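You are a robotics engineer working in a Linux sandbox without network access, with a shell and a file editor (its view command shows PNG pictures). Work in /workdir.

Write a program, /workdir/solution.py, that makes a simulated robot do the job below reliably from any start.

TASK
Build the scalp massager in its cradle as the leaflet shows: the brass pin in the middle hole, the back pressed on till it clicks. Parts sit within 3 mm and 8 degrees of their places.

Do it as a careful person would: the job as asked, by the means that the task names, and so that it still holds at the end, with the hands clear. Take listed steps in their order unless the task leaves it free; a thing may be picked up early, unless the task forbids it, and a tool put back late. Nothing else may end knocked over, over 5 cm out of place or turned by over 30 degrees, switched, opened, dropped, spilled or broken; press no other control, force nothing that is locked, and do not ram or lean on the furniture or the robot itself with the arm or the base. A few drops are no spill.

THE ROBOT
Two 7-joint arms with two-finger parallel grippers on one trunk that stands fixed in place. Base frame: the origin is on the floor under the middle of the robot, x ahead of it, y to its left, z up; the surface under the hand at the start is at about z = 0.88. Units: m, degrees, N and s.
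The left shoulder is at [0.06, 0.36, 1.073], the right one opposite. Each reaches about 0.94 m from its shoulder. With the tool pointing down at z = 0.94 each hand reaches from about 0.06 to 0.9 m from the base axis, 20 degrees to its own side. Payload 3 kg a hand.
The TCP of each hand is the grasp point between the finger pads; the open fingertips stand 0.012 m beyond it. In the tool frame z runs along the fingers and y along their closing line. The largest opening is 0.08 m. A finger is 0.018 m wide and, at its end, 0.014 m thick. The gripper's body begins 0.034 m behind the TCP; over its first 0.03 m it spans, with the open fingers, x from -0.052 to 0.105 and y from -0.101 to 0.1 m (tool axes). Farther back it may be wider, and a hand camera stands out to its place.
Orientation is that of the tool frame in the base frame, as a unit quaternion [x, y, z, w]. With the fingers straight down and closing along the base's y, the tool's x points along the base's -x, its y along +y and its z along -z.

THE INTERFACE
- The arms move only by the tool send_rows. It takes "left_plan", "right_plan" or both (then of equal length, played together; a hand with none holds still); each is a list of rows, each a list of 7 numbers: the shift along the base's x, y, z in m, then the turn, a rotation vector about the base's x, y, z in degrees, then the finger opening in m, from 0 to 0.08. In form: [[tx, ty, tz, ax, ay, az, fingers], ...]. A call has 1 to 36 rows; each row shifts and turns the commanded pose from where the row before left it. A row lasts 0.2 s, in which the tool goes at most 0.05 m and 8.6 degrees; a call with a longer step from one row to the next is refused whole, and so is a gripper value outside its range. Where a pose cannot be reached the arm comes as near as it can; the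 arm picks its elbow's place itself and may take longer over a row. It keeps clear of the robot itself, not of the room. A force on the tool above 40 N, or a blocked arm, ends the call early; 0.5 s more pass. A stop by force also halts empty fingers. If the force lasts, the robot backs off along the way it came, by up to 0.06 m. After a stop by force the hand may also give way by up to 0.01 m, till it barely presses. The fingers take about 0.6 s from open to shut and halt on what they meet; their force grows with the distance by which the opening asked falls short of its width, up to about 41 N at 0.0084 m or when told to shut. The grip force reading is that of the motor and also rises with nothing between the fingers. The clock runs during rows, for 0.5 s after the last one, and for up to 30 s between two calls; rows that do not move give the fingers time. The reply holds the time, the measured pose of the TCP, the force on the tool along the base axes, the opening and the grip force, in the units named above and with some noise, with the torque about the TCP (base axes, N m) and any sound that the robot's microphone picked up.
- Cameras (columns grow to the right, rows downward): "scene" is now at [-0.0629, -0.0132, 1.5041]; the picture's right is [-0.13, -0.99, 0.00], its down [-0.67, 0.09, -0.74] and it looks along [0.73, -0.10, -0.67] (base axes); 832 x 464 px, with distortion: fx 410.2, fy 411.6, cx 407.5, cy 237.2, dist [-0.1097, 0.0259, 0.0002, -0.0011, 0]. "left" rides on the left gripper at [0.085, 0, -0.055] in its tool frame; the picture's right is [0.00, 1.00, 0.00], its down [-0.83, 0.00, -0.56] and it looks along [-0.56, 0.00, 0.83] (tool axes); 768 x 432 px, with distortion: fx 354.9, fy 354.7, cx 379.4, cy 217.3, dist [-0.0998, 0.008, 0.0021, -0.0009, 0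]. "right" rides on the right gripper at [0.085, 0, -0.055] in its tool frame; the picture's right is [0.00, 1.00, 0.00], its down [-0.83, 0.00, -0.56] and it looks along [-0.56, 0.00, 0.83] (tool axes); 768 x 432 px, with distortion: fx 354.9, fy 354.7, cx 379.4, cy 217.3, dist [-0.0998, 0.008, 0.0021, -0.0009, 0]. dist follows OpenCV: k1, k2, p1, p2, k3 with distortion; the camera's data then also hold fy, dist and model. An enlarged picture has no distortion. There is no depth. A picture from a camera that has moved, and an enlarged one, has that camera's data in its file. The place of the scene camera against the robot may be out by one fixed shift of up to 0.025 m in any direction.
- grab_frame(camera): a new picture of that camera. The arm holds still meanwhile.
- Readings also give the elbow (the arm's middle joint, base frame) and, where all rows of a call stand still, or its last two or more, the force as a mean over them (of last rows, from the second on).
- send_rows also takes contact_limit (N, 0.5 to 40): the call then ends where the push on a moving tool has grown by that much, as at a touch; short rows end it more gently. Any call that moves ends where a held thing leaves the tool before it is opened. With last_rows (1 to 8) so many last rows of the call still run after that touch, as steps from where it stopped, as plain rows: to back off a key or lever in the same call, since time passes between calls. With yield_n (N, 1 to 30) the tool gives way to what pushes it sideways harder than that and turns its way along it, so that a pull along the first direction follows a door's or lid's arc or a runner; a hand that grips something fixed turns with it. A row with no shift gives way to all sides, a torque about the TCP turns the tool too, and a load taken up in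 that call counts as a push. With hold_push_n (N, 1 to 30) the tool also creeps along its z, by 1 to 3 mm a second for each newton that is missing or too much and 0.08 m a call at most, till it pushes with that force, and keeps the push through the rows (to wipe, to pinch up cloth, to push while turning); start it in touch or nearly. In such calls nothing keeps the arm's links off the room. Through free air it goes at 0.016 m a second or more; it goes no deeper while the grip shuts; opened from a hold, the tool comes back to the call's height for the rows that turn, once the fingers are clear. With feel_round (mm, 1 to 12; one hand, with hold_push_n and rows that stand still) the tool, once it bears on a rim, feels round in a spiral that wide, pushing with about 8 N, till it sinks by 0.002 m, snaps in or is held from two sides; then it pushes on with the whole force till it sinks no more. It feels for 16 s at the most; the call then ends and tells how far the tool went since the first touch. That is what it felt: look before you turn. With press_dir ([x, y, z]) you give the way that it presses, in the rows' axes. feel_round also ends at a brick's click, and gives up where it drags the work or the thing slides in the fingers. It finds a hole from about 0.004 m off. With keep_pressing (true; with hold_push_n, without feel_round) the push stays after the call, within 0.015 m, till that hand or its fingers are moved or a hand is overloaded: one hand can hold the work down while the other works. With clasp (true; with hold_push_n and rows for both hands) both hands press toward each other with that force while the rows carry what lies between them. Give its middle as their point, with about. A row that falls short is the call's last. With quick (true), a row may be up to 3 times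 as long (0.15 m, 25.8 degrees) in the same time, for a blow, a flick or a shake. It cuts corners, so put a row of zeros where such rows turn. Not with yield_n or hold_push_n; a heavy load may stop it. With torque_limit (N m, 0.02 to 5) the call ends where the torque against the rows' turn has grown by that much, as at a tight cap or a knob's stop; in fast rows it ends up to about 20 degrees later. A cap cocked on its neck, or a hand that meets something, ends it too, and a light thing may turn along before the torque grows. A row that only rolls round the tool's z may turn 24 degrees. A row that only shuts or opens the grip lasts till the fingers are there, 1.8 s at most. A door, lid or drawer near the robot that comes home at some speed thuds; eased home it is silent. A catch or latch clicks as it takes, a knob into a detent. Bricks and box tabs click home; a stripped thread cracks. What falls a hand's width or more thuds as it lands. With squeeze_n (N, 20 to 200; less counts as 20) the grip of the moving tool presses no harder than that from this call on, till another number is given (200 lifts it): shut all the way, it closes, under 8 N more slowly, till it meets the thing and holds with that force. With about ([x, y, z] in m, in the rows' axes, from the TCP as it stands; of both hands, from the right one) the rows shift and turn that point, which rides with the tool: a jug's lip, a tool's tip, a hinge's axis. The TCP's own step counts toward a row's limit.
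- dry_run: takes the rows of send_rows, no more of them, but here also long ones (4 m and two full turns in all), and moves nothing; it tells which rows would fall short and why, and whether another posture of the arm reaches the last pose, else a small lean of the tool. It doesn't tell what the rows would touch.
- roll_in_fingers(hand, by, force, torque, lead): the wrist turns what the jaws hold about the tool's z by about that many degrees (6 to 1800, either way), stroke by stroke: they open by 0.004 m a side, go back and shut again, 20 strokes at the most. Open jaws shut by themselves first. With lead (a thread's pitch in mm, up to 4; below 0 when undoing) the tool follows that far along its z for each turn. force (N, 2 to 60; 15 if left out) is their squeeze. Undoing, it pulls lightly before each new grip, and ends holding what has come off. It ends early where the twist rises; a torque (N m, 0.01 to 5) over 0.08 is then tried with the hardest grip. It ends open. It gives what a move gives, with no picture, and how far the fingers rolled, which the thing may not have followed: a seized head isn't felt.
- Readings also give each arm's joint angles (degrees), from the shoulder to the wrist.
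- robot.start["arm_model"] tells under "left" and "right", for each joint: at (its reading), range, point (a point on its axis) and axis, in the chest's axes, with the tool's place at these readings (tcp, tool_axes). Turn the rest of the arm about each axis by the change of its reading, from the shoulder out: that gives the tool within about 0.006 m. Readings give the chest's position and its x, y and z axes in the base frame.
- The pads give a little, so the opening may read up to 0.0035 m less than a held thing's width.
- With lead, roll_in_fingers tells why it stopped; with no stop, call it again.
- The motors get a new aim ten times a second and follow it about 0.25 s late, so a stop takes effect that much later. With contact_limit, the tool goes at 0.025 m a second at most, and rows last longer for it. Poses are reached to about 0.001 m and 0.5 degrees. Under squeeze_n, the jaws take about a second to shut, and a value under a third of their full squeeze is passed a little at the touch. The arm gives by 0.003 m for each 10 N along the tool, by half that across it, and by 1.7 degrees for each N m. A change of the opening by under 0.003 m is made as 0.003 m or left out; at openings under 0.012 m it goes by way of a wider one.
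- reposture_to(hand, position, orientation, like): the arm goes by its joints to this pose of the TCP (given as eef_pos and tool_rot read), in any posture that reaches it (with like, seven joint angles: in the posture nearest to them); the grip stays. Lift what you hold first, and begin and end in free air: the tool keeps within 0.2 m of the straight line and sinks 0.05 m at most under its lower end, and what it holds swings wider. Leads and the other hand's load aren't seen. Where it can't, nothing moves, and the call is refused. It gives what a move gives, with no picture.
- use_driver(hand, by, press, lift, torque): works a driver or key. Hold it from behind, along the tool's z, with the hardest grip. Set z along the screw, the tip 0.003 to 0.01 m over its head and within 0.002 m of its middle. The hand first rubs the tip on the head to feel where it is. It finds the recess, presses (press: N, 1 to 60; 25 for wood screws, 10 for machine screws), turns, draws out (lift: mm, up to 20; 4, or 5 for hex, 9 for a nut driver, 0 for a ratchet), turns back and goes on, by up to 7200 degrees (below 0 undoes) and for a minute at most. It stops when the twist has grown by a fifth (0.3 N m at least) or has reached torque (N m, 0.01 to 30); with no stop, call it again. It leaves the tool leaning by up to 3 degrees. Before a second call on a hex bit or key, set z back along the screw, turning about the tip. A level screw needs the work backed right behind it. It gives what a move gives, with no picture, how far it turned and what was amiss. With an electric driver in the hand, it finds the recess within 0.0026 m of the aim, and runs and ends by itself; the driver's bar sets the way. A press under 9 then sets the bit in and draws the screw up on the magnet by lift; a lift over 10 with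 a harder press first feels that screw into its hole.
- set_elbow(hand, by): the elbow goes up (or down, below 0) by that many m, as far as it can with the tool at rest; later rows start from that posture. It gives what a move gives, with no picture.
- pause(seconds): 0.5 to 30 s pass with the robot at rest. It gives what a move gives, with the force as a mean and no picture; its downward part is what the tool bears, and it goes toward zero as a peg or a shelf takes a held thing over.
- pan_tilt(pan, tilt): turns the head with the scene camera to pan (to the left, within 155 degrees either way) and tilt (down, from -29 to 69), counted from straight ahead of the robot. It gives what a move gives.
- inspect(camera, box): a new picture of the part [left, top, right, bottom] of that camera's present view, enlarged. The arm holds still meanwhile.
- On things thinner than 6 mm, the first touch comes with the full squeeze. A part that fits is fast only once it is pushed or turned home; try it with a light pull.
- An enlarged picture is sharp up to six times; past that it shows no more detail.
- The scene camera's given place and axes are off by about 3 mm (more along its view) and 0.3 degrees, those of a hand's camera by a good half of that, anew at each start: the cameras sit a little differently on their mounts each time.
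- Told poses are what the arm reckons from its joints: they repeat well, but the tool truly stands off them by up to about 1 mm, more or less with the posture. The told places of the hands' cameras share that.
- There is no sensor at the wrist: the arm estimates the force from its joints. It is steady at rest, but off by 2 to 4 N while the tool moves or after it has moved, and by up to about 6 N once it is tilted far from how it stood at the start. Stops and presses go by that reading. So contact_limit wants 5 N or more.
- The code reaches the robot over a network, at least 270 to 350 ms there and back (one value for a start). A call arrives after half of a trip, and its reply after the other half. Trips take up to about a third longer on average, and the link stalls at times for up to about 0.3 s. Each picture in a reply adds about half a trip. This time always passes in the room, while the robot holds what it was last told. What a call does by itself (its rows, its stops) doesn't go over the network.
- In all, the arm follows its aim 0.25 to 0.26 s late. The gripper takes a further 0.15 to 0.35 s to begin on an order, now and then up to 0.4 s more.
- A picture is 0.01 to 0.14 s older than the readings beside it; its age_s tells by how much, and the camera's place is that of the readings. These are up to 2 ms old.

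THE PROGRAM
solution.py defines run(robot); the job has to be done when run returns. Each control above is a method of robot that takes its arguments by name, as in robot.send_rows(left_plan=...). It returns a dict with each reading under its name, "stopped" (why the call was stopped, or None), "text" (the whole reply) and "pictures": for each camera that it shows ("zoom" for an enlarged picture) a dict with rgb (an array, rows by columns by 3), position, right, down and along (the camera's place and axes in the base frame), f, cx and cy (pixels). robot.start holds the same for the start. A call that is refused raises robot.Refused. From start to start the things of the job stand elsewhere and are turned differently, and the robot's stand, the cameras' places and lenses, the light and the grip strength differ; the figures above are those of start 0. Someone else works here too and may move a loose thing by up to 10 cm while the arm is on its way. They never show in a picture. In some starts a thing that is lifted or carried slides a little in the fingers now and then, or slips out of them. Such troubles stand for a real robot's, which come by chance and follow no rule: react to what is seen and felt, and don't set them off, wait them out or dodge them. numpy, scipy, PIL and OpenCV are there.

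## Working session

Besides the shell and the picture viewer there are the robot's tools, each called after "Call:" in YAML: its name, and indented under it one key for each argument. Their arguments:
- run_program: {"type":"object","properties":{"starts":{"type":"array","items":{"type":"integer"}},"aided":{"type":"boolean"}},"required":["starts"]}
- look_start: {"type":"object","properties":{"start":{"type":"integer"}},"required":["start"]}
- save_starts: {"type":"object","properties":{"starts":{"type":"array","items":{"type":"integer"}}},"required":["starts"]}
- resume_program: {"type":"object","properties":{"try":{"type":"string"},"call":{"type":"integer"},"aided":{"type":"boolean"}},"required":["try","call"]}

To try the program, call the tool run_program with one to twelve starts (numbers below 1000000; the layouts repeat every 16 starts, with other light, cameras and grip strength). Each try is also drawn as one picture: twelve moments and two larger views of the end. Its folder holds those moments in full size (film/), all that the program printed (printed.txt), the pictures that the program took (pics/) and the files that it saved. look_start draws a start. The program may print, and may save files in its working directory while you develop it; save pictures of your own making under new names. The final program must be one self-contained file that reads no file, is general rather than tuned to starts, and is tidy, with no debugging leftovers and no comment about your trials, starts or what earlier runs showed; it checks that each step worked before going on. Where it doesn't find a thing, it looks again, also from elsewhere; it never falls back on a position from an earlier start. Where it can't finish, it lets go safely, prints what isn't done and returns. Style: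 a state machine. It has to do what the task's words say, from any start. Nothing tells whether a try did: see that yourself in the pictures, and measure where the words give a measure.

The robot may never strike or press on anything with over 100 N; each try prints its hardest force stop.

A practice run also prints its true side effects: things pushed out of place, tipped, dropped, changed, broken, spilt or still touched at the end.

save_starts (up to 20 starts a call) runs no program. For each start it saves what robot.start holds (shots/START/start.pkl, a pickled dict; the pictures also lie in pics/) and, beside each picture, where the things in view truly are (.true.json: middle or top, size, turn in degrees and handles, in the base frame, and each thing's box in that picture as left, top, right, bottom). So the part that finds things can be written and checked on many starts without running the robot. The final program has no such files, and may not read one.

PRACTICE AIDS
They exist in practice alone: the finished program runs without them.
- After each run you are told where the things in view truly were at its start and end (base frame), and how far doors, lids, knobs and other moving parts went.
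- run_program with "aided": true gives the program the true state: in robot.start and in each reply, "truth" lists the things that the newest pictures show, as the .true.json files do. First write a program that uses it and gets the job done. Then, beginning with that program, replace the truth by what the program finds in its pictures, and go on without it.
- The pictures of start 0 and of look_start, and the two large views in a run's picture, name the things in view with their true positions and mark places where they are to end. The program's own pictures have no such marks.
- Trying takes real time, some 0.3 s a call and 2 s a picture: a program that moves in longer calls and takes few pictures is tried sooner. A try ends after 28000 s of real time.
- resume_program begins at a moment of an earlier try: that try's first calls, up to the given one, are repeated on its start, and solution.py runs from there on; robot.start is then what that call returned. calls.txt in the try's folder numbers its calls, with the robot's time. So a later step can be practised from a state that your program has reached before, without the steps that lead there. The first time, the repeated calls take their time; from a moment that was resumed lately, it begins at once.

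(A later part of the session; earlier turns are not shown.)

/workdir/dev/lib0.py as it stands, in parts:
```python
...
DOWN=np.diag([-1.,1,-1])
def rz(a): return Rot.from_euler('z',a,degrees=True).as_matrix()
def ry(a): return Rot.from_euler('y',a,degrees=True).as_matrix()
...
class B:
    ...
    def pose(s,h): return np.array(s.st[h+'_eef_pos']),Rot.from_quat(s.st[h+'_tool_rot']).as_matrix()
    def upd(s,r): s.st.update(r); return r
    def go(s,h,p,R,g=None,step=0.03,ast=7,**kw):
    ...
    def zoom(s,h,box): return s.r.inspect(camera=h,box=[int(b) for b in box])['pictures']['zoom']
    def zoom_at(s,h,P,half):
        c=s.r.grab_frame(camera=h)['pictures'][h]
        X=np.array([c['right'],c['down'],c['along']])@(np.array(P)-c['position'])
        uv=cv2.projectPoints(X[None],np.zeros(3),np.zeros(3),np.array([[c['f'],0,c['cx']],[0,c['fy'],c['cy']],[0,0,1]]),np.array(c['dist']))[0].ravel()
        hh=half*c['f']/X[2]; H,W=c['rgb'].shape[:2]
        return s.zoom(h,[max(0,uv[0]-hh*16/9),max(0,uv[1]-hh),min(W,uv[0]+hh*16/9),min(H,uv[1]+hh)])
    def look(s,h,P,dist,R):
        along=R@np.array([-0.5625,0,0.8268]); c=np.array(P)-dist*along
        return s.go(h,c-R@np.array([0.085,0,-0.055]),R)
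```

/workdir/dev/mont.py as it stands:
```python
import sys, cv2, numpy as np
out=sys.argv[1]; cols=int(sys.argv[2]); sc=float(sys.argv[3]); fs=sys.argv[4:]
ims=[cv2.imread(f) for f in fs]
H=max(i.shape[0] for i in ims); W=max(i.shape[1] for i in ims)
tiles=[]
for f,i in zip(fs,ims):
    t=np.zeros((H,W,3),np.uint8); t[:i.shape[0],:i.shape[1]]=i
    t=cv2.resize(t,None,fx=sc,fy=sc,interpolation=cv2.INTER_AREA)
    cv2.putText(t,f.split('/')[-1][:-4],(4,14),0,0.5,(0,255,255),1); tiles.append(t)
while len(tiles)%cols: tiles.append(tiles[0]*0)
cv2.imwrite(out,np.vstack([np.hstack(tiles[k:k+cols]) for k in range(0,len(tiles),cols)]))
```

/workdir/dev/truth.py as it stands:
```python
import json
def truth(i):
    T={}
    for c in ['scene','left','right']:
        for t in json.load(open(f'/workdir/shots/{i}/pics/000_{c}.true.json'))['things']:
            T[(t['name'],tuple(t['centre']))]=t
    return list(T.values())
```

View /workdir/dev/a.png

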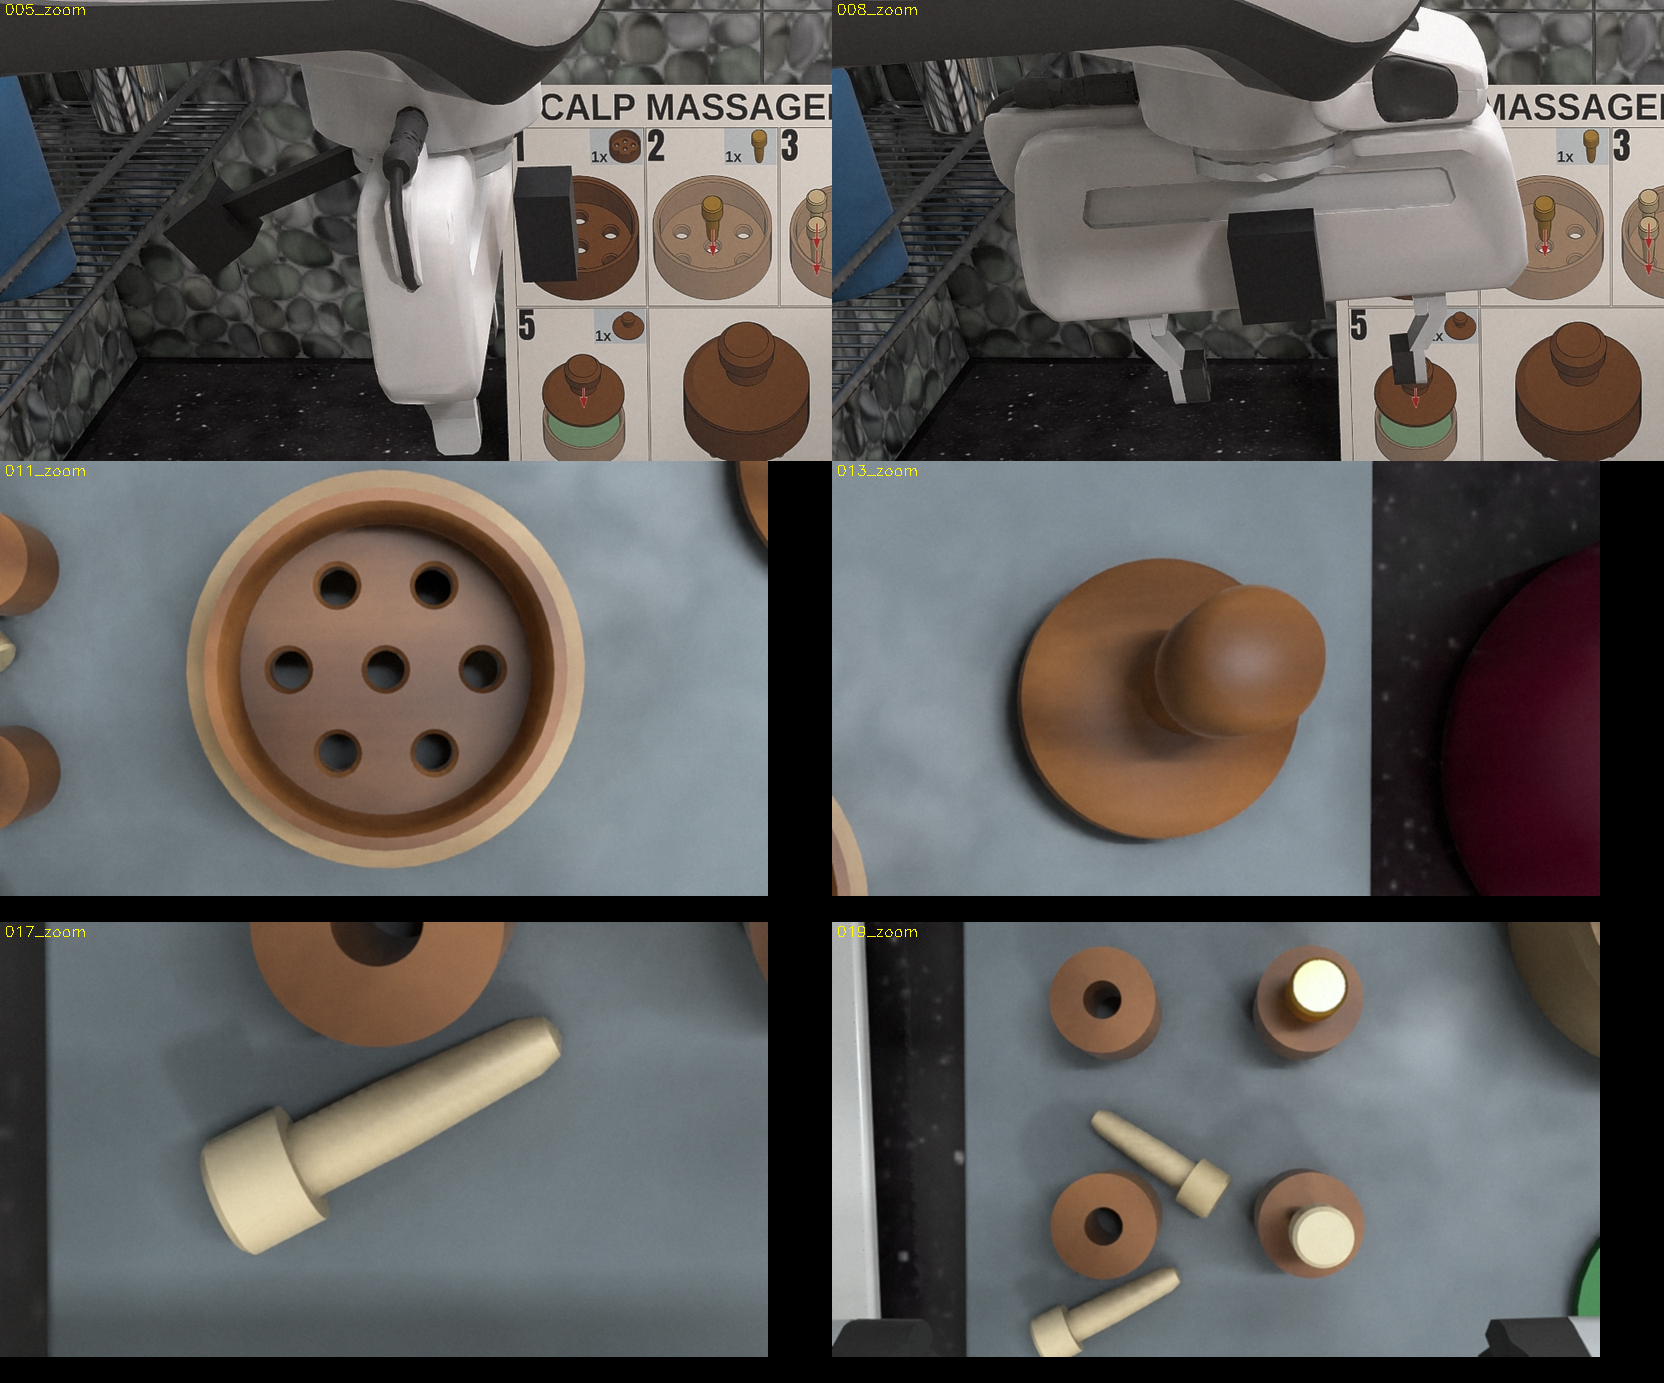

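View /workdir/dev/b.png

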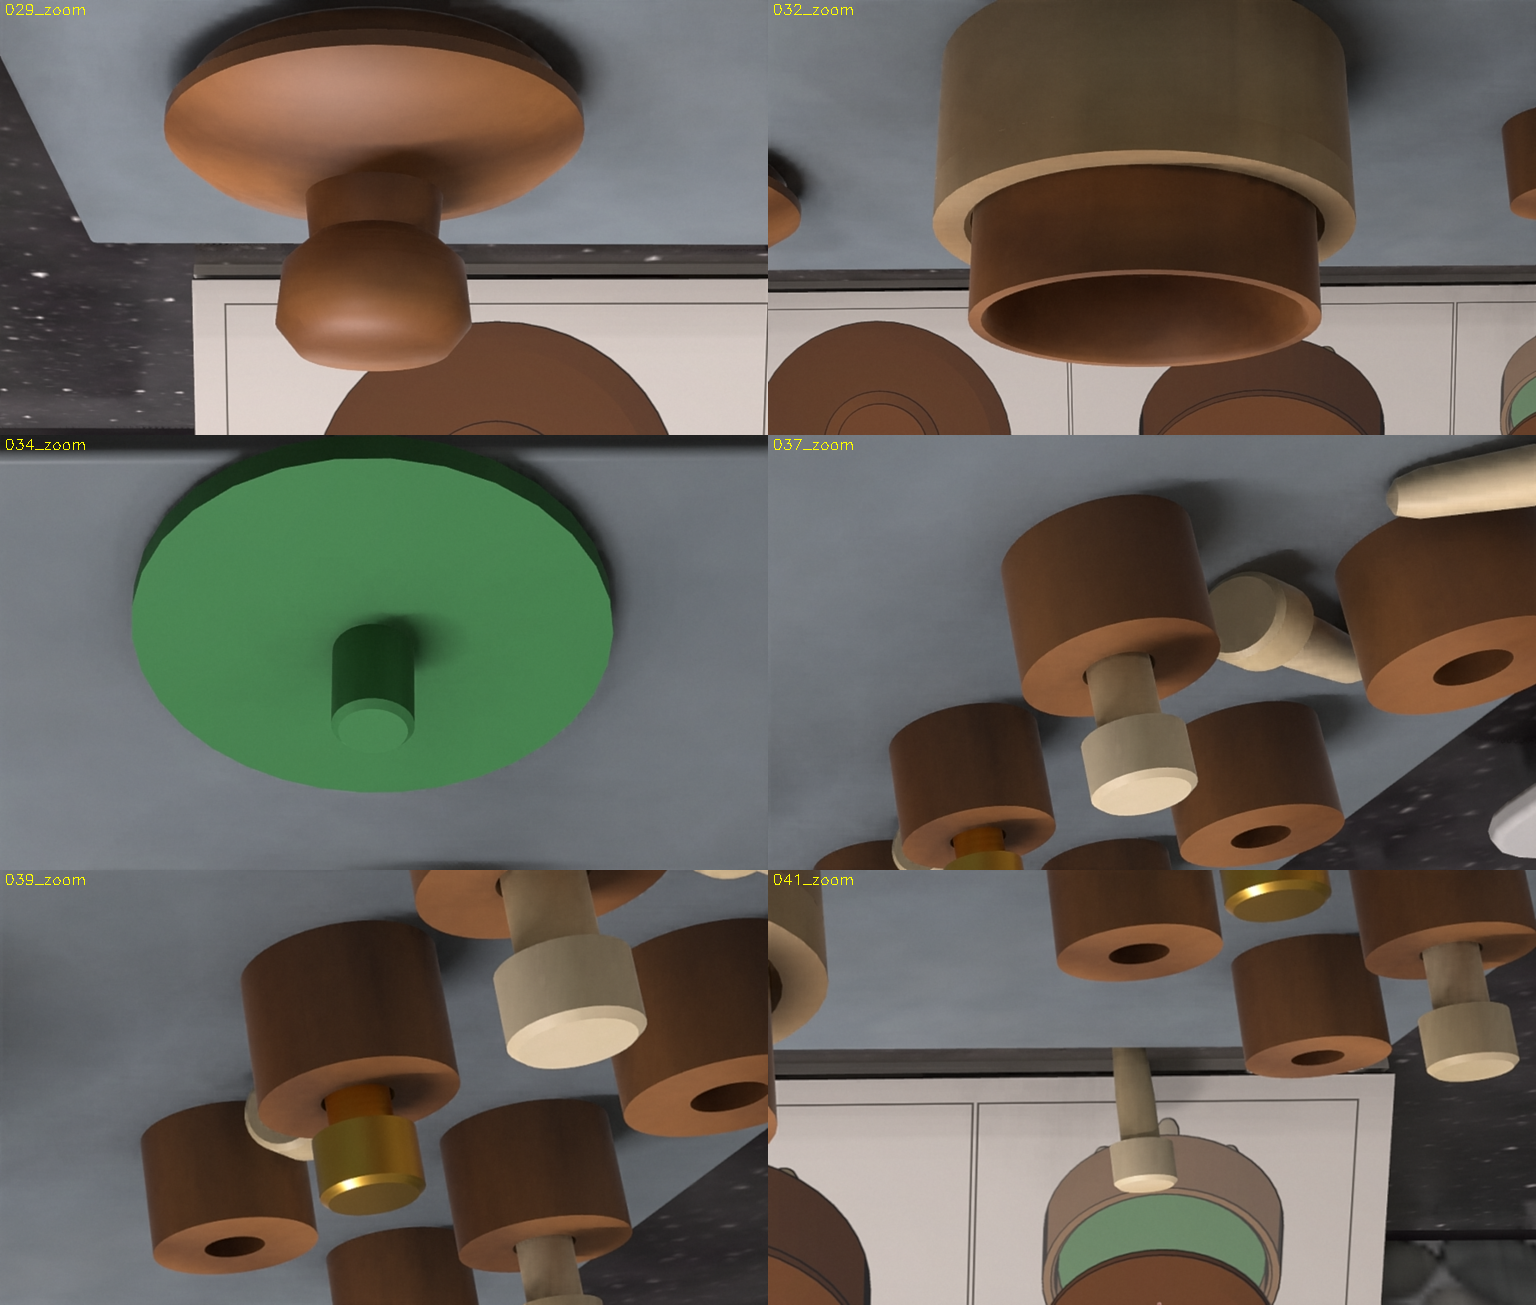

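```bash
cd /workdir; cat > dev/cam.py <<'EOF'
import json, cv2, numpy as np
def load(p):
    j=json.load(open(p+'.json')); j['rgb']=cv2.imread(p+'.png')[:,:,::-1].copy(); return j
def M(c): return np.array([c['right'],c['down'],c['along']])
def proj(c,P):
    X=(np.atleast_2d(P)-c['position'])@M(c).T
    return X[:,:2]/X[:,2:]*c['f']+[c['cx'],c['cy']]
def ray(c,uv):
    return M(c).T@np.array([(uv[0]-c['cx'])/c['f'],(uv[1]-c['cy'])/c['f'],1])
def hit(c,uv,p0,n):
    d=ray(c,uv); o=np.array(c['position']); n=np.array(n,float)
    return o+d*((np.array(p0)-o)@n)/(d@n)
def hz(c,uv,z): return hit(c,uv,[0,0,z],[0,0,1])
EOF
python3 -c "
import sys; sys.path.insert(0,'dev')
from cam import *
np.set_printoptions(precision=1,suppress=True)
P='runs/005_start7/pics/'
c=load(P+'011_zoom'); print(c['position'],c['f'])
o=np.array([0,461])
for n,pts,z in [('cradle out',[(187,669),(585,669)],.933),('rim out',[(204,669),(567,669)],.955),('rim in',[(217,669),(554,669)],.955),('floor',[(241,669),(531,669)],.932),('holes',[(289,669),(482,669)],.932),('chamfer',[(362,669),(410,669)],.932),('hole',[(368,669),(404,669)],.931)]:
    a,b=[hz(c,np.array(p)-o,z) for p in pts]; print(n,np.linalg.norm(a-b)*1e3,(a+b)*500)
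c=load(P+'017_zoom'); o=np.array([0,922])
pts={'tip':(556,1032),'headtop':(224,1205),'h1':(284,1107),'h2':(328,1218),'s1':(292,1127),'s2':(324,1194),'t1':(535,1018),'t2':(560,1057),'m1':(480,1035),'m2':(505,1095)}
W={k:hz(c,np.array(v)-o,0.898)*1e3 for k,v in pts.items()}
for a,b in [('tip','headtop'),('h1','h2'),('s1','s2'),('t1','t2'),('m1','m2')]: print(a,b,np.linalg.norm(W[a]-W[b]))
print(W['tip'],W['headtop'])
c=load(P+'019_zoom'); o=np.array([832,922])
for n,pts,z in [('stand',[(1049,999),(1156,999)],.913),('hole',[(1083,999),(1121,999)],.913),('stand2',[(1051,1226),(1157,1226)],.913)]:
    a,b=[hz(c,np.array(p)-o,z) for p in pts]; print(n,np.linalg.norm(a-b)*1e3,(a+b)*500)
"

```

```text
[0.6866, -0.0049, 1.1397] 838.3
cradle out 98.12869306147134 [687.6  -5.3 933. ]
rim out 79.97293094257603 [687.5  -5.1 955. ]
rim in 74.24482768585546 [687.5  -5.1 955. ]
floor 71.84666491271611 [687.6  -5.2 932. ]
holes 47.8148564457195 [687.6  -5.1 932. ]
chamfer 11.891851312596591 [687.6  -5.2 932. ]
hole 8.961829593240738 [687.6  -5.2 931. ]
tip headtop 44.7611216435011
h1 h2 14.274221875803725
s1 s2 8.876043146044553
t1 t2 5.536139267262247
m1 m2 7.768789174047347
[581.8 141.1 898. ] [561.3 180.8 898. ]
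stand 28.46881540472205 [657.8 160.1 913. ]
hole 10.110437627447407 [657.8 160.2 913. ]
stand2 28.21355196795119 [597.4 159.9 913. ]
```

```bash
cd /workdir; cat > dev/plotlay.py <<'EOF'
import sys; sys.path.insert(0,'dev')
from truth import truth
import numpy as np, cv2
S=1.15
tiles=[]
for i in range(16):
    im=np.full((440,440,3),40,np.uint8)
    T=truth(i); h=np.array([t for t in T if t['name']=='massager head'][0]['centre'][:2])
    px=lambda p:(int((255-p[1])*S*16),int((190-p[0])*S*16))
    cv2.rectangle(im,px((150,210)),px((-150,-210)),(140,130,120),-1,shift=4)
    cv2.rectangle(im,px((15,235)),px((-205,405)),(240,240,240),-1,shift=4)
    c=lambda p,r,col,t=-1: cv2.circle(im,px(p),int(r*S*16),col,t,cv2.LINE_AA,4)
    c((0,0),49,(90,140,180)); c((0,0),40,(40,70,140))
    for s in [(-90,110),(-30,110),(30,110),(-90,165),(-30,165),(30,165),(90,165)]: c(s,14,(40,70,140))
    for t in T:
        p=(np.array(t['centre'][:2])-h)*1e3
        if t['name']=='pressure disc': c(p,35,(60,140,60)); c(p,5,(30,90,30))
        if t['name']=='massager back': c(p,40,(40,80,160))
        if 'pin' in t['name']:
            col=(0,200,255) if 'brass' in t['name'] else (200,230,240)
            if t['tilt']<30: c(p,7,col); continue
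            a=np.radians(t['yaw']-90); u=np.array([np.cos(a),np.sin(a)]); v=np.array([-u[1],u[0]]); L=t['size'][2]*500
            pts=[p+u*x+v*y for x,y in [(-L,3),(L-10,4.5),(L-10,7),(L,7),(L,-7),(L-10,-7),(L-10,-4.5),(-L,-3)]]
            cv2.fillPoly(im,[np.array([px(q) for q in pts])],col,cv2.LINE_AA,4)
    cv2.putText(im,f'{i} {h}',(5,15),0,0.5,(0,255,255),1); tiles.append(im)
cv2.imwrite('dev/a.png',np.vstack([np.hstack(tiles[k:k+4]) for k in range(0,16,4)]))
EOF
python3 dev/plotlay.py
```

```text
(no output)
```

View /workdir/dev/a.png

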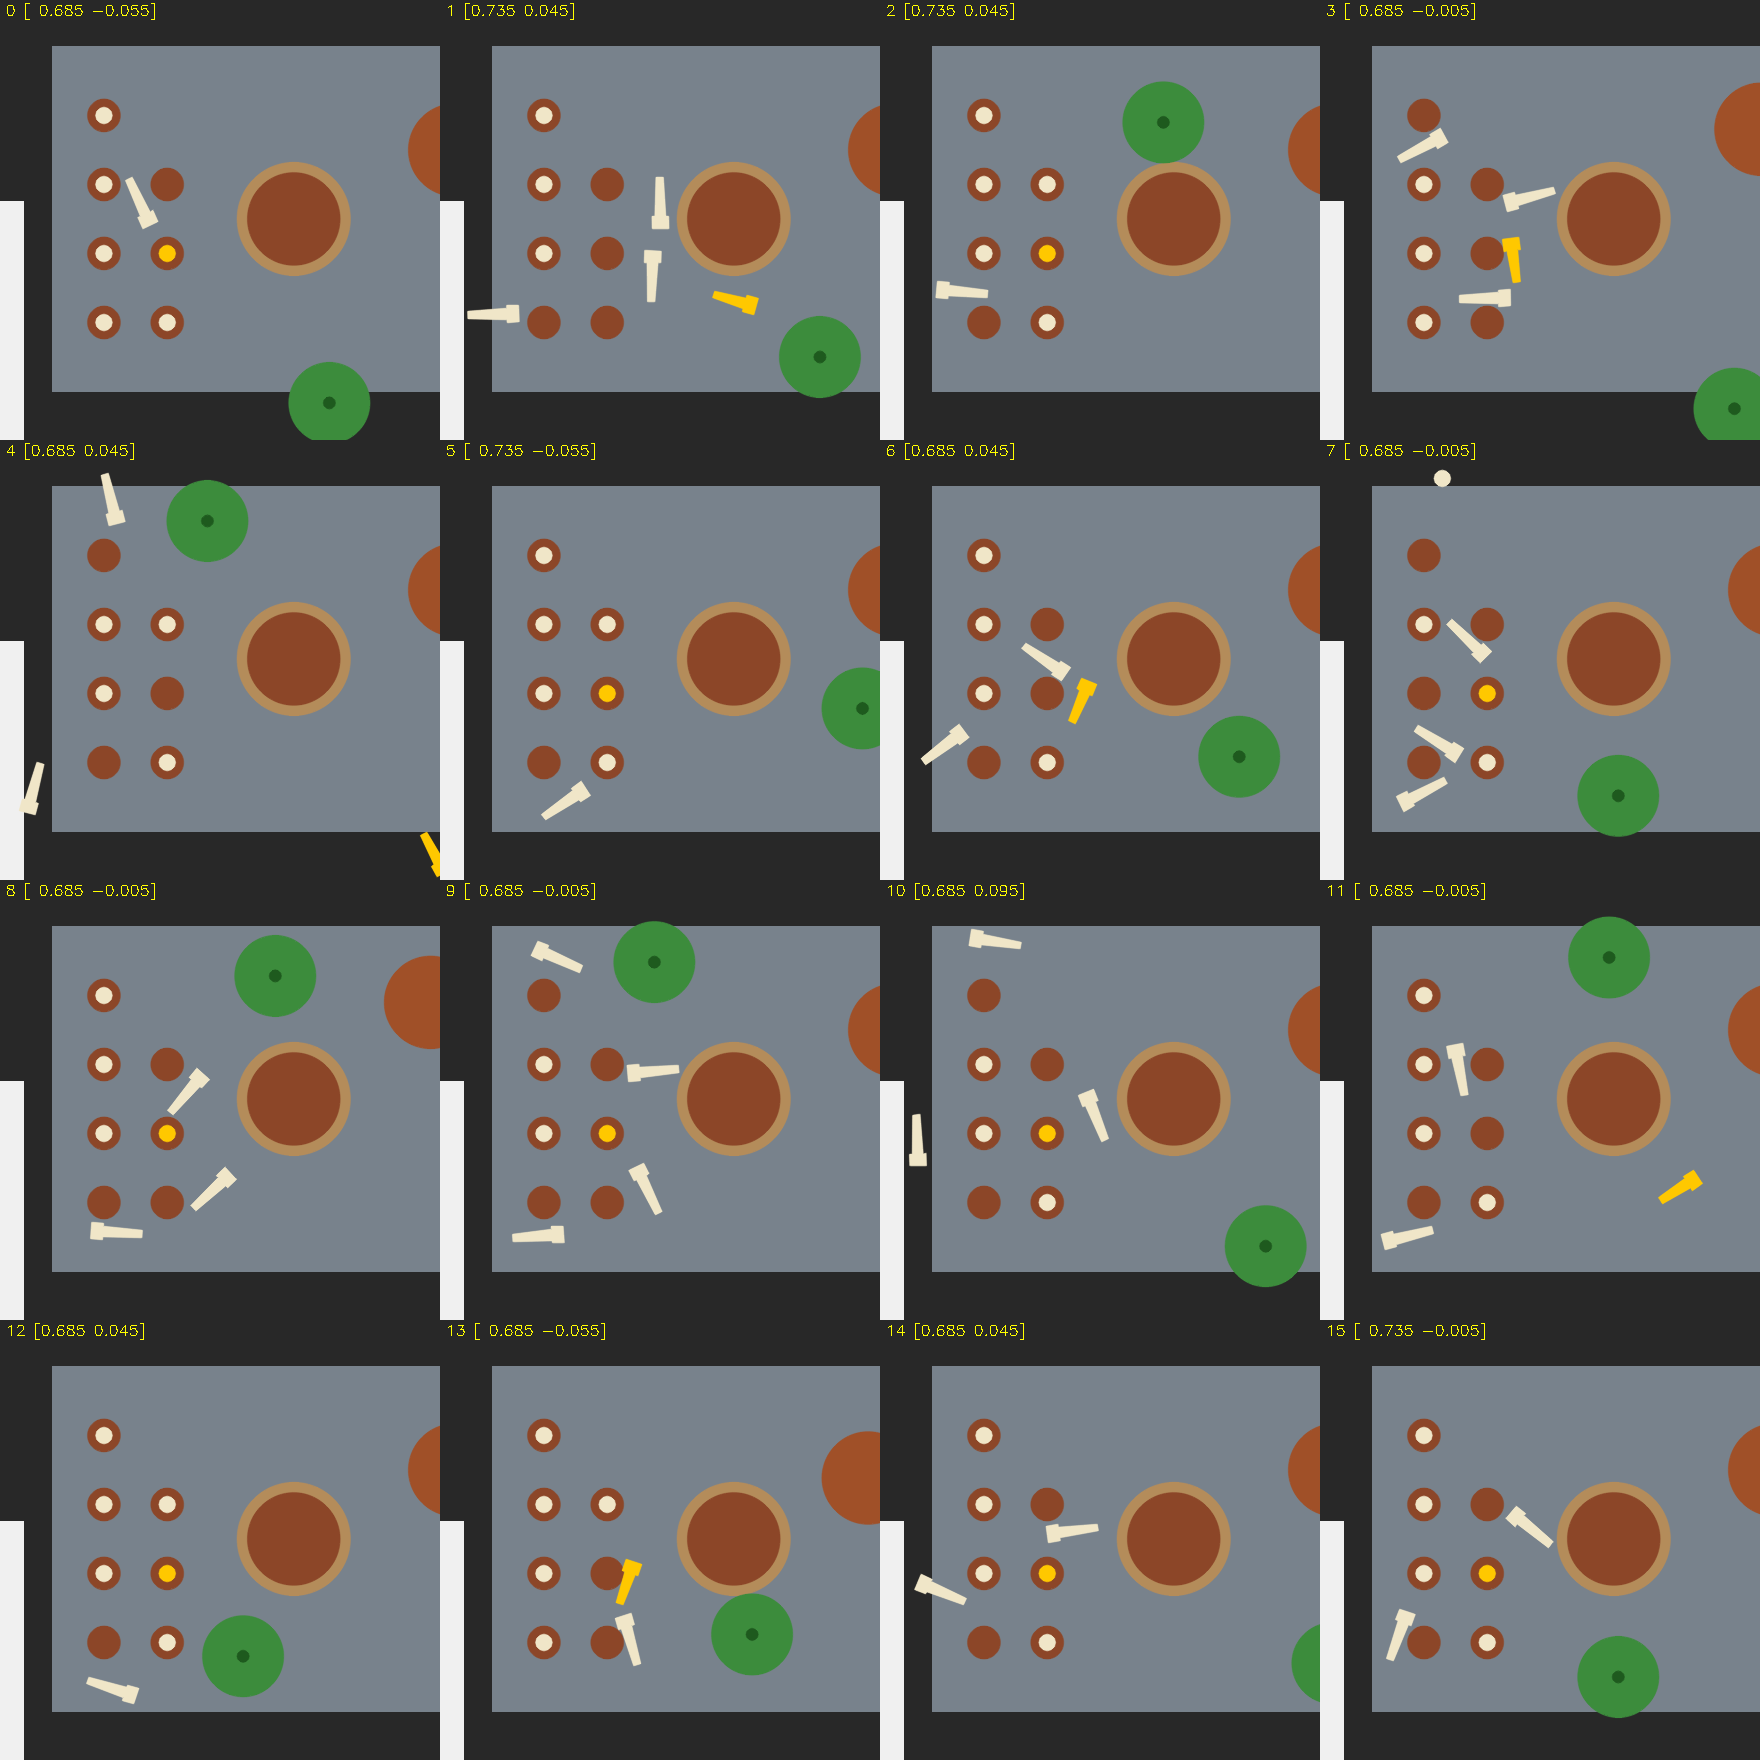

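```bash
cd /workdir; cat dev/lib0.py > solution.py; cat >> solution.py <<'EOF'
def run(robot):
    b=B(robot)
    # side views of the left hand by the right camera
    P=np.array([0.52,0.12,1.12])
    b.go('left',P,DOWN,g=0.03)
    R=rz(90)@ry(-56)@DOWN
    b.look('right',P+[-0.02,0,0.0],0.42,R)
    b.zoom_at('right',P+[-0.02,0,0.04],0.075); print('POSE',b.pose('left'))
    b.go('left',P,rz(-90)@DOWN,g=0.03)
    b.zoom_at('right',P+[0,0,0.04],0.075); print('POSE',b.pose('left'))
    b.zoom_at('right',P+[0,0,0.0],0.03)
    b.go('right',[0.45,-0.36,1.2],DOWN)
    b.go('left',[0.42,0.1,1.05],DOWN,g=0.0)
    b.r.grab_frame(camera='left')
    b.zoom('left',[290,300,470,400])
    b.go('left',[0.42,0.1,1.05],DOWN,g=0.03)
    b.zoom('left',[290,300,470,400])
    for th in [0,20,30,40,50,60,-20,-30,-40]:
        R=rz(-90)@ry(th)@DOWN
        b.go('left',[0.42,0.1,0.97],R)
        b.go('left',[0.42,0.1,0.885],R,contact_limit=6,step=0.003)
        r=b.upd(robot.pause(seconds=0.6))
        print('TH',th,r['left_eef_pos'],r['left_ft_force'],r['left_wrist_torque'])
        b.go('left',[0.42,0.1,0.97],R)
EOF
```

```text
(no output)
```

Call:
run_program:
  starts: [12]
  aided: true

```text
start 12: the program ran to its end; ended at 120 s after 51 calls; force stops 1, the hardest at 40 N; side effects: none; picture: runs/006_start12/film.png
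truly, at the start (base frame, m): brass pin middle [0.655, 0.155, 0.911], turned -90.0 degrees; wooden pin middle [0.555, 0.203, 0.897], turned -18.0 degrees; wooden pin middle [0.595, 0.155, 0.914], turned -90.0 degrees; wooden pin middle [0.655, 0.21, 0.914], turned -90.0 degrees; wooden pin middle [0.715, 0.21, 0.914], turned -90.0 degrees; wooden pin middle [0.715, 0.155, 0.914], turned -90.0 degrees; wooden pin middle [0.775, 0.21, 0.914], turned -90.0 degrees; pressure disc middle [0.583, 0.089, 0.901], turned -158.0 degrees; massager back middle [0.745, -0.095, 0.919], turned -90.0 degrees; kitchen scale tare button middle [0.506, 0.307, 0.899], slid to -0.0 (shut 0.0, open 0.002); kitchen scale middle [0.59, 0.365, 0.889], turned -88.0 degrees; saucepan middle [0.653, -0.271, 0.922], turned -175.0 degrees; massager head middle [0.685, 0.045, 0.939], turned -90.0 degrees
truly, at the end (base frame, m): brass pin middle [0.655, 0.155, 0.911], turned -90.0 degrees; wooden pin middle [0.555, 0.203, 0.897], turned -18.0 degrees; wooden pin middle [0.595, 0.155, 0.914], turned -90.0 degrees; wooden pin middle [0.655, 0.21, 0.914], turned -90.0 degrees; wooden pin middle [0.715, 0.21, 0.914], turned -90.0 degrees; wooden pin middle [0.715, 0.155, 0.914], turned -90.0 degrees; wooden pin middle [0.775, 0.21, 0.914], turned -90.0 degrees; pressure disc middle [0.583, 0.089, 0.901], turned -158.0 degrees; massager back middle [0.745, -0.095, 0.919], turned -90.0 degrees; kitchen scale tare button middle [0.506, 0.307, 0.899], slid to -0.0 (shut 0.0, open 0.002); massager head middle [0.685, 0.045, 0.939], turned -90.0 degrees; massager parts board middle [0.685, 0.045, 0.906], turned -90.0 degrees; kitchen scale middle [0.59, 0.365, 0.889], turned -88.0 degrees; steel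 bowl middle [0.625, -0.515, 0.906], turned -90.0 degrees; saucepan middle [0.653, -0.271, 0.922], turned -175.0 degrees
truly, parts that move: kitchen scale tare button slides from 0 (shut) to 2 (open) mm: -0 at the start, -0 to -0 on the way, -0 at the end
29.4, 20.2, 23.6, 114.4, -37.5, 102.2, -22.8] [-3.1, -2.1, 1.3] 0.03
go left [0.42  0.1   0.885] err [ 0.   0.4 17.6] [ 0.05 -0.24 -0.23] stopped in row 25 (left hand): the force on the tool changed by as much as was asked; the commanded pose now lies on the row's line, as far along as the tool got [30.1, 27.2, 22.3, 115.2, -39.9, 96.6, -17.7] [-2.9, -3.0, 2.2] 0.03
TH 60 [0.42, 0.1005, 0.9027] [-2.9, -2.9, 2.1] [0.16, -0.37, -0.17]
go left [0.42 0.1  0.97] err [ 0.  -0.6 -0.5] [-0.2   0.21  0.12] None [29.6, 20.0, 23.4, 114.6, -37.5, 101.9, -22.9] [-0.4, -3.9, -1.6] 0.03
go left [0.42 0.1  0.97] err [ 0.7  1.1 -0.2] [-0.12 -0.24  0.04] None [25.4, -12.3, 7.8, 151.7, 34.4, 33.8, -84.5] [0.2, 0.0, 0.0] 0.03
go left [0.42  0.1   0.885] err [1.  0.4 9.6] [-0.12  0.27  0.12] stopped in row 28 (left hand): the force on the tool changed by as much as was asked; the commanded pose now lies on the row's line, as far along as the tool got [27.7, -0.4, 7.9, 151.6, 45.4, 23.4, -95.4] [-1.8, 0.4, 1.1] 0.03
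TH -20 [0.4201, 0.1004, 0.8944] [-0.5, 0.5, -0.2] [-0.29, -0.1, 0.17]
go left [0.42 0.1  0.97] err [0.  0.9 0.8] [-0.04 -0.19 -0.13] None [25.4, -12.4, 7.8, 151.6, 33.9, 34.1, -84.3] [-0.5, 1.5, -1.3] 0.03
go left [0.42 0.1  0.97] err [-0.1 -0.7 -0.2] [ 0.16  0.   -0.  ] None [29.0, -12.3, 3.0, 152.6, 50.9, 33.7, -99.8] [-0.6, 2.8, 0.9] 0.03
go left [0.42  0.1   0.885] err [ 0.1 -0.1  9.9] [-0.25  0.1   0.06] stopped in row 28 (left hand): the force on the tool passed its limit at 40 N (the readings are from after the stop); the commanded pose is now the measured one [31.2, -0.2, 2.8, 151.1, 67.3, 26.9, -116.8] [-0.2, 2.3, 1.0] 0.0299
TH -30 [0.4202, 0.1, 0.8949] [0.1, 2.1, 1.0] [-0.47, 0.01, 0.16]
go left [0.42 0.1  0.97] err [ 0.   0.4 -0.4] [-0.08  0.12  0.14] None [28.8, -12.4, 3.0, 152.7, 51.6, 33.9, -100.4] [0.2, 0.0, -1.6] 0.03
go left [0.42 0.1  0.97] err [ 0.1 -1.5  1. ] [ 0.08 -0.59  0.04] None [30.7, -12.1, -1.2, 153.0, 66.8, 36.9, -115.6] [-0.7, 3.8, -1.6] 0.03
go left [0.42  0.1   0.885] err [ 0.3  1.5 17.7] [0.39 0.13 0.12] stopped in row 25 (left hand): the force on the tool changed by as much as was asked; the commanded pose now lies on the row's line, as far along as the tool got [31.5, -1.2, -1.4, 151.3, 79.1, 34.1, -129.8] [0.9, 1.5, 0.8] 0.03
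TH -40 [0.4204, 0.1015, 0.9028] [1.0, 1.6, 0.4] [-0.44, 0.07, 0.04]
go left [0.42 0.1  0.97] err [-0.1  0.2 -0.1] [ 0.23  0.17 -0.24] None [30.1, -12.0, -1.0, 152.9, 66.1, 37.7, -115.2] [0.3, 2.2, 0.1] 0.03
```

```bash
cd /workdir; R=runs/006_start12; grep -E "^TH|POSE|\], *$|^ +\[" $R/printed.txt; grep -o "err.\{20,60\}stopped in row.\{70\}" $R/printed.txt | cut -c1-160; Z=($R/pics/*zoom.png); echo ${Z[@]}; python3 dev/mont.py dev/a.png 2 1 ${Z[@]:0:3} ${Z[@]:4:1}
```

```text
POSE (array([0.52  , 0.1206, 1.1196]), array([[-1.,  0.,  0.],
       [ 0.,  1.,  0.],
       [ 0.,  0., -1.]]))
POSE (array([0.5204, 0.1206, 1.1196]), array([[-0.00282583,  0.999987  , -0.00424525],
       [ 0.999995  ,  0.00283184,  0.00140842],
       [ 0.00142042, -0.00424125, -0.99999   ]]))
TH 0 [0.4202, 0.0991, 0.8921] [-0.4, 0.6, 1.0] [0.02, -0.01, 0.05]
TH 20 [0.4205, 0.1006, 0.8947] [-3.4, -1.2, 0.7] [0.15, -0.39, 0.02]
TH 30 [0.4201, 0.1003, 0.8951] [-0.6, -0.8, 1.3] [0.1, -0.27, -0.08]
TH 40 [0.4203, 0.0992, 0.8951] [-2.7, -1.9, 1.8] [0.06, -0.43, -0.1]
TH 50 [0.4202, 0.0996, 0.8947] [-2.6, -2.5, 1.3] [0.36, -0.3, -0.26]
TH 60 [0.42, 0.1005, 0.9027] [-2.9, -2.9, 2.1] [0.16, -0.37, -0.17]
TH -20 [0.4201, 0.1004, 0.8944] [-0.5, 0.5, -0.2] [-0.29, -0.1, 0.17]
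TH -30 [0.4202, 0.1, 0.8949] [0.1, 2.1, 1.0] [-0.47, 0.01, 0.16]
TH -40 [0.4204, 0.1015, 0.9028] [1.0, 1.6, 0.4] [-0.44, 0.07, 0.04]
err [ 0.3 -0.9  7.1] [ 0.   -0.16  0.4 ] stopped in row 29 (left hand): the force on the tool changed by as much as was asked
err [0.4 0.6 9.7] [ 0.04  0.   -0.  ] stopped in row 28 (left hand): the force on the tool changed by as much as was asked
err [-0.1  0.1 10.1] [0.25 0.02 0.26] stopped in row 27 (left hand): the force on the tool changed by as much as was asked
err [ 0.3 -0.9 10.1] [-0.13  0.03 -0.08] stopped in row 27 (left hand): the force on the tool changed by as much as was asked
err [ 0.2 -0.4  9.7] [ 0.38 -0.08 -0.22] stopped in row 28 (left hand): the force on the tool changed by as much as was asked
err [ 0.   0.4 17.6] [ 0.05 -0.24 -0.23] stopped in row 25 (left hand): the force on the tool changed by as much as was asked
err [1.  0.4 9.6] [-0.12  0.27  0.12] stopped in row 28 (left hand): the force on the tool changed by as much as was asked
err [ 0.1 -0.1  9.9] [-0.25  0.1   0.06] stopped in row 28 (left hand): the force on the tool passed its limit at 40 N (the r
err [ 0.3  1.5 17.7] [0.39 0.13 0.12] stopped in row 25 (left hand): the force on the tool changed by as much as was asked
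runs/006_start12/pics/005_zoom.png runs/006_start12/pics/008_zoom.png runs/006_start12/pics/011_zoom.png runs/006_start12/pics/016_zoom.png runs/006_start12/pics/019_zoom.png
```

View /workdir/dev/a.png

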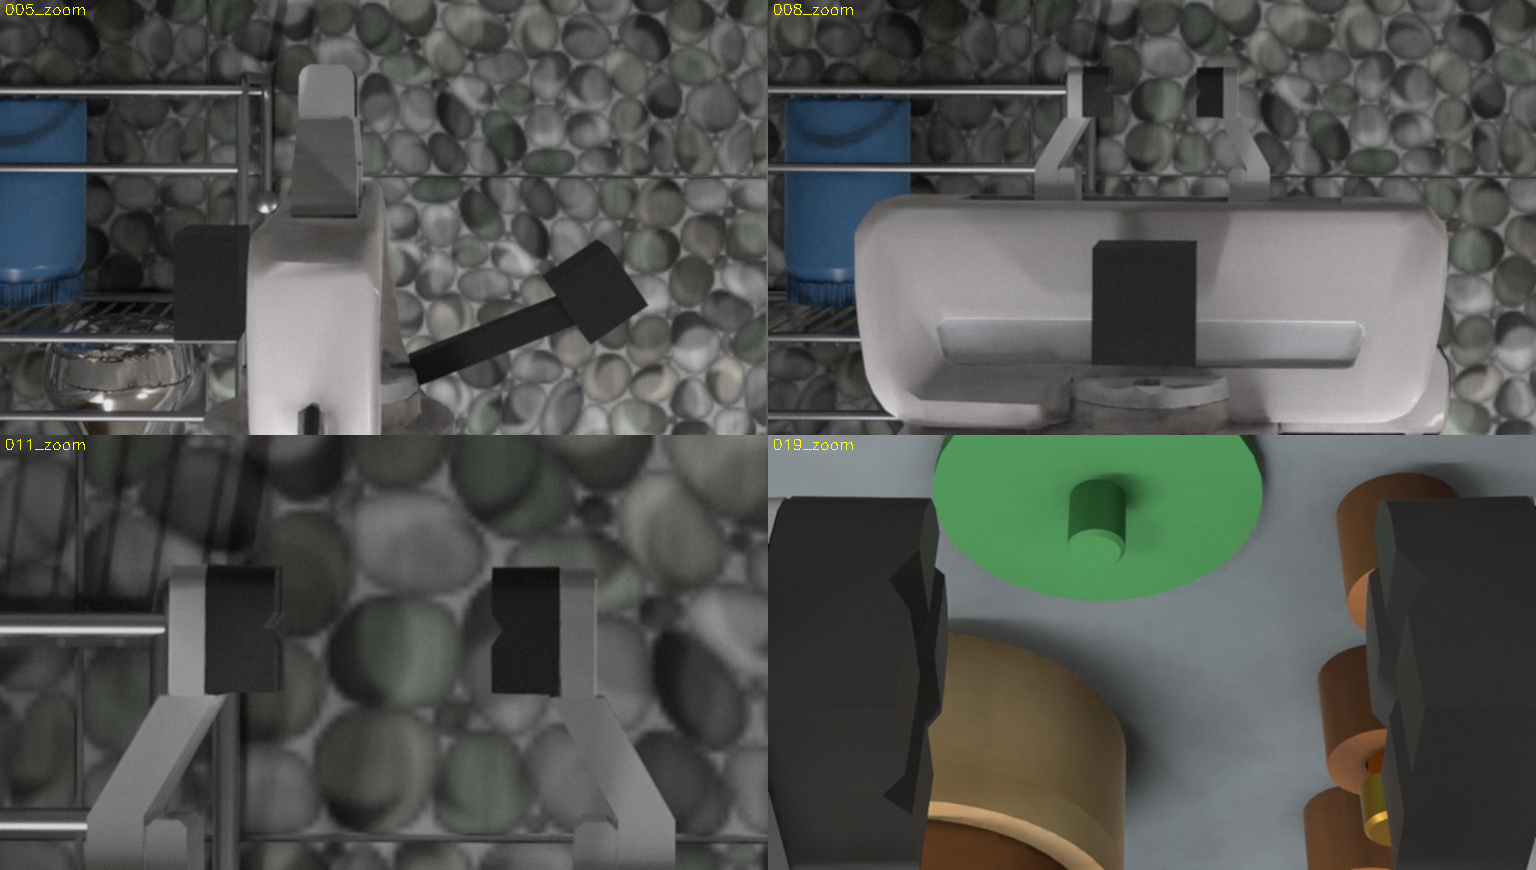

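```bash
cd /workdir; python3 -c "
import sys; sys.path.insert(0,'dev')
from cam import *
np.set_printoptions(precision=1,suppress=True)
P='runs/006_start12/pics/'
c=load(P+'005_zoom'); T=np.array([0.52,0.1206,1.1196]); D=np.diag([-1,1,-1])
print(c['position'],c['along'],c['f'])
def tool(uv,y): return D@(hit(c,uv,T+[0,y,0],[0,1,0])-T)*1e3
for n,uv,y in [('ftip1',(299,66),-.029),('ftip2',(353,66),-.029),('fbase1',(292,216),-.04),('fbase2',(357,216),-.04),('box1',(175,228),-.016),('box2',(174,340),-.016),('box3',(248,226),-.016),('cam1',(596,239),-.012),('cam2',(647,305),-.012),('cam3',(590,344),-.012),('cam4',(543,275),-.012),('st1',(410,355),-.005),('st2',(420,384),-.005),('palmL',(250,250),-.09),('palmR',(380,300),-.09),('palmbotL',(265,222),-.09),('palmbotR',(370,222),-.09),('palmfarR',(381,190),.09),('palmtopR',(400,360),0),('flangeL',(205,420),0),('flangeR',(455,425),0)]: print(n,tool(uv,y))
c=load(P+'008_zoom'); T=np.array([0.5204,0.1206,1.1196]); o=np.array([768,0])
def tool(uv,y): 
    p=(hit(c,np.array(uv)-o,T+[0,y,0],[0,1,0])-T)*1e3; return np.array([p[0],-p[2]])
for n,uv,y in [('f1',(1067,68),-.009),('f1',(1067,115),-.009),('f1',(1036,170),-.009),('f1in',(1108,68),-.009),('f2in',(1198,68),-.009),('f2',(1238,68),-.009),('f2',(1270,170),-.009),('box',(1093,243),-.052),('box',(1196,243),-.052),('box',(1196,365),-.052),('p',(885,200),0),('p',(856,235),0),('p',(865,385),0),('p',(1415,202),0),('p',(1448,240),0),('p',(1447,380),0),('p',(1140,198),0.018),('p',(1140,203),-0.018)]: print(n,tool(uv,y))
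"

```

```text
[0.5002, -0.299, 1.1161] [0.0039, 1.0, 0.0014] 1190.6
ftip1 [ -9.4 -29.   12. ]
ftip2 [  8.3 -29.   12.1]
fbase1 [-10.6 -40.  -36.1]
fbase2 [ 10.1 -40.  -36. ]
box1 [-52.2 -16.  -42.9]
box2 [-52.4 -16.  -80.9]
box3 [-27.4 -16.  -42.1]
cam1 [ 91.3 -12.  -46.4]
cam2 [108.8 -12.  -68.9]
cam3 [ 89.4 -12.  -82.3]
cam4 [ 73.2 -12.  -58.8]
st1 [ 27.9  -5.  -88. ]
st2 [ 31.5  -5.  -98.1]
palmL [-18.2 -90.  -40.4]
palmR [ 17.9 -90.  -54. ]
palmbotL [-14.1 -90.  -32.6]
palmbotR [ 15.  -90.  -32.4]
palmfarR [ 17.1  90.  -38.4]
palmtopR [ 24.5  -0.  -90.9]
flangeL [ -44.2   -0.  -112.4]
flangeR [  44.    -0.  -113.7]
f1 [29.7 11.6]
f1 [29.7 -4.7]
f1 [ 40.3 -23.7]
f1in [15.6 11.6]
f2in [-15.5  11.8]
f2 [-29.3  11.8]
f2 [-40.5 -23.3]
box [ 16.2 -43.3]
box [-15.6 -43.2]
box [-15.8 -80.8]
p [ 94.9 -35.2]
p [105.1 -47.6]
p [ 101.7 -100.5]
p [-92.  -34.9]
p [-103.7  -48.2]
p [-103.6  -97.6]
p [  6.  -35.6]
p [  3.8 -34.1]
```

```bash
cd /workdir; cat >> dev/lib0.py <<'EOF'
def RR(az,t): return rz(az)@ry(-t)@DOWN
def show(r,name,near=None):
    for t in r.get('truth',[]):
        if name in t['name'] and (near is None or np.linalg.norm(np.array(t['centre'])-near)<0.035): print('   TRUE',t['name'],t['centre'],t['yaw'],t['tilt'])
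def grip(b,h,g,**kw):
    b.g[h]=g
    r=b.upd(b.r.send_rows(**{h+'_plan':[[0,0,0,0,0,0,g]]},**kw)); print('   grip',g,r[h+'_grip_width'],r[h+'_finger_force'],r[h+'_ft_force'],r['t'],[l for l in r['text'].split('\n') if not l.startswith(('left','right','chest','head','t:'))])
    return r
EOF
cat dev/lib0.py > solution.py; cat >> solution.py <<'EOF'
def run(robot):
    b=B(robot); cup=np.array([0.685,0.045,0.932]); Z=np.array([0,0,1.]); h='left'
    b.go('right',[0.45,-0.36,1.2],DOWN)
    b.look('right',cup+[0,0,0.02],0.27,rz(80)@ry(-20)@DOWN)
    def insert(R,off,L,hole,depth):
        head=hole+Z*(L-0.005)
        b.go(h,head+Z*0.05-R@off,R)
        show(robot.inspect(camera=h,box=[230,130,530,380]),'pin',head+Z*0.035); print('   want',head+Z*(0.05+0.005-L/2))
        b.go(h,head+Z*0.004-R@off,R,step=0.01)
        b.go(h,head-Z*depth-R@off,R,step=0.001,contact_limit=5)
        b.zoom_at('right',cup+[0,0,0.02],0.035)
        grip(b,h,0.022)
        b.go(h,head+Z*0.05-R@off,R)
        b.zoom_at('right',cup+[0,0,0.02],0.035)
        show(robot.grab_frame(camera='right'),'pin',hole)
    def pick(R,off,head):
        b.go(h,head+Z*0.08-R@off,R,g=0.024)
        b.go(h,head+Z*0.015-R@off,R,step=0.015)
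        b.go(h,head-R@off,R,step=0.002,contact_limit=6)
        grip(b,h,0.0,squeeze_n=25)
        r=b.go(h,head+Z*0.02-R@off,R,step=0.002)
        b.go(h,head+Z*0.09-R@off,R)
        show(robot.inspect(camera=h,box=[230,130,530,380]),'pin',head+Z*0.08)
    R=RR(0,25); off=np.array([0,0,0.006])
    pick(R,off,np.array([0.655,0.155,0.925])); insert(RR(-20,25),off,0.038,cup,0.006)
    R=RR(0,15); off=np.array([0,0,0.004])
    pick(R,off,np.array([0.595,0.155,0.931])); insert(RR(-20,15),off,0.044,cup+[0,0.024+0.002,0],0.006)
    u=np.array([np.cos(np.radians(-108)),np.sin(np.radians(-108)),0.12])
    head=np.array([0.555,0.203,0.897])+0.017*u
    R=RR(-108,-45); off=np.array([-0.0045,0,0.0075])
    pick(R,off,head); insert(RR(-20,38),off,0.044,cup+[0,-0.024,0],0.005)
EOF
```

```text
(no output)
```

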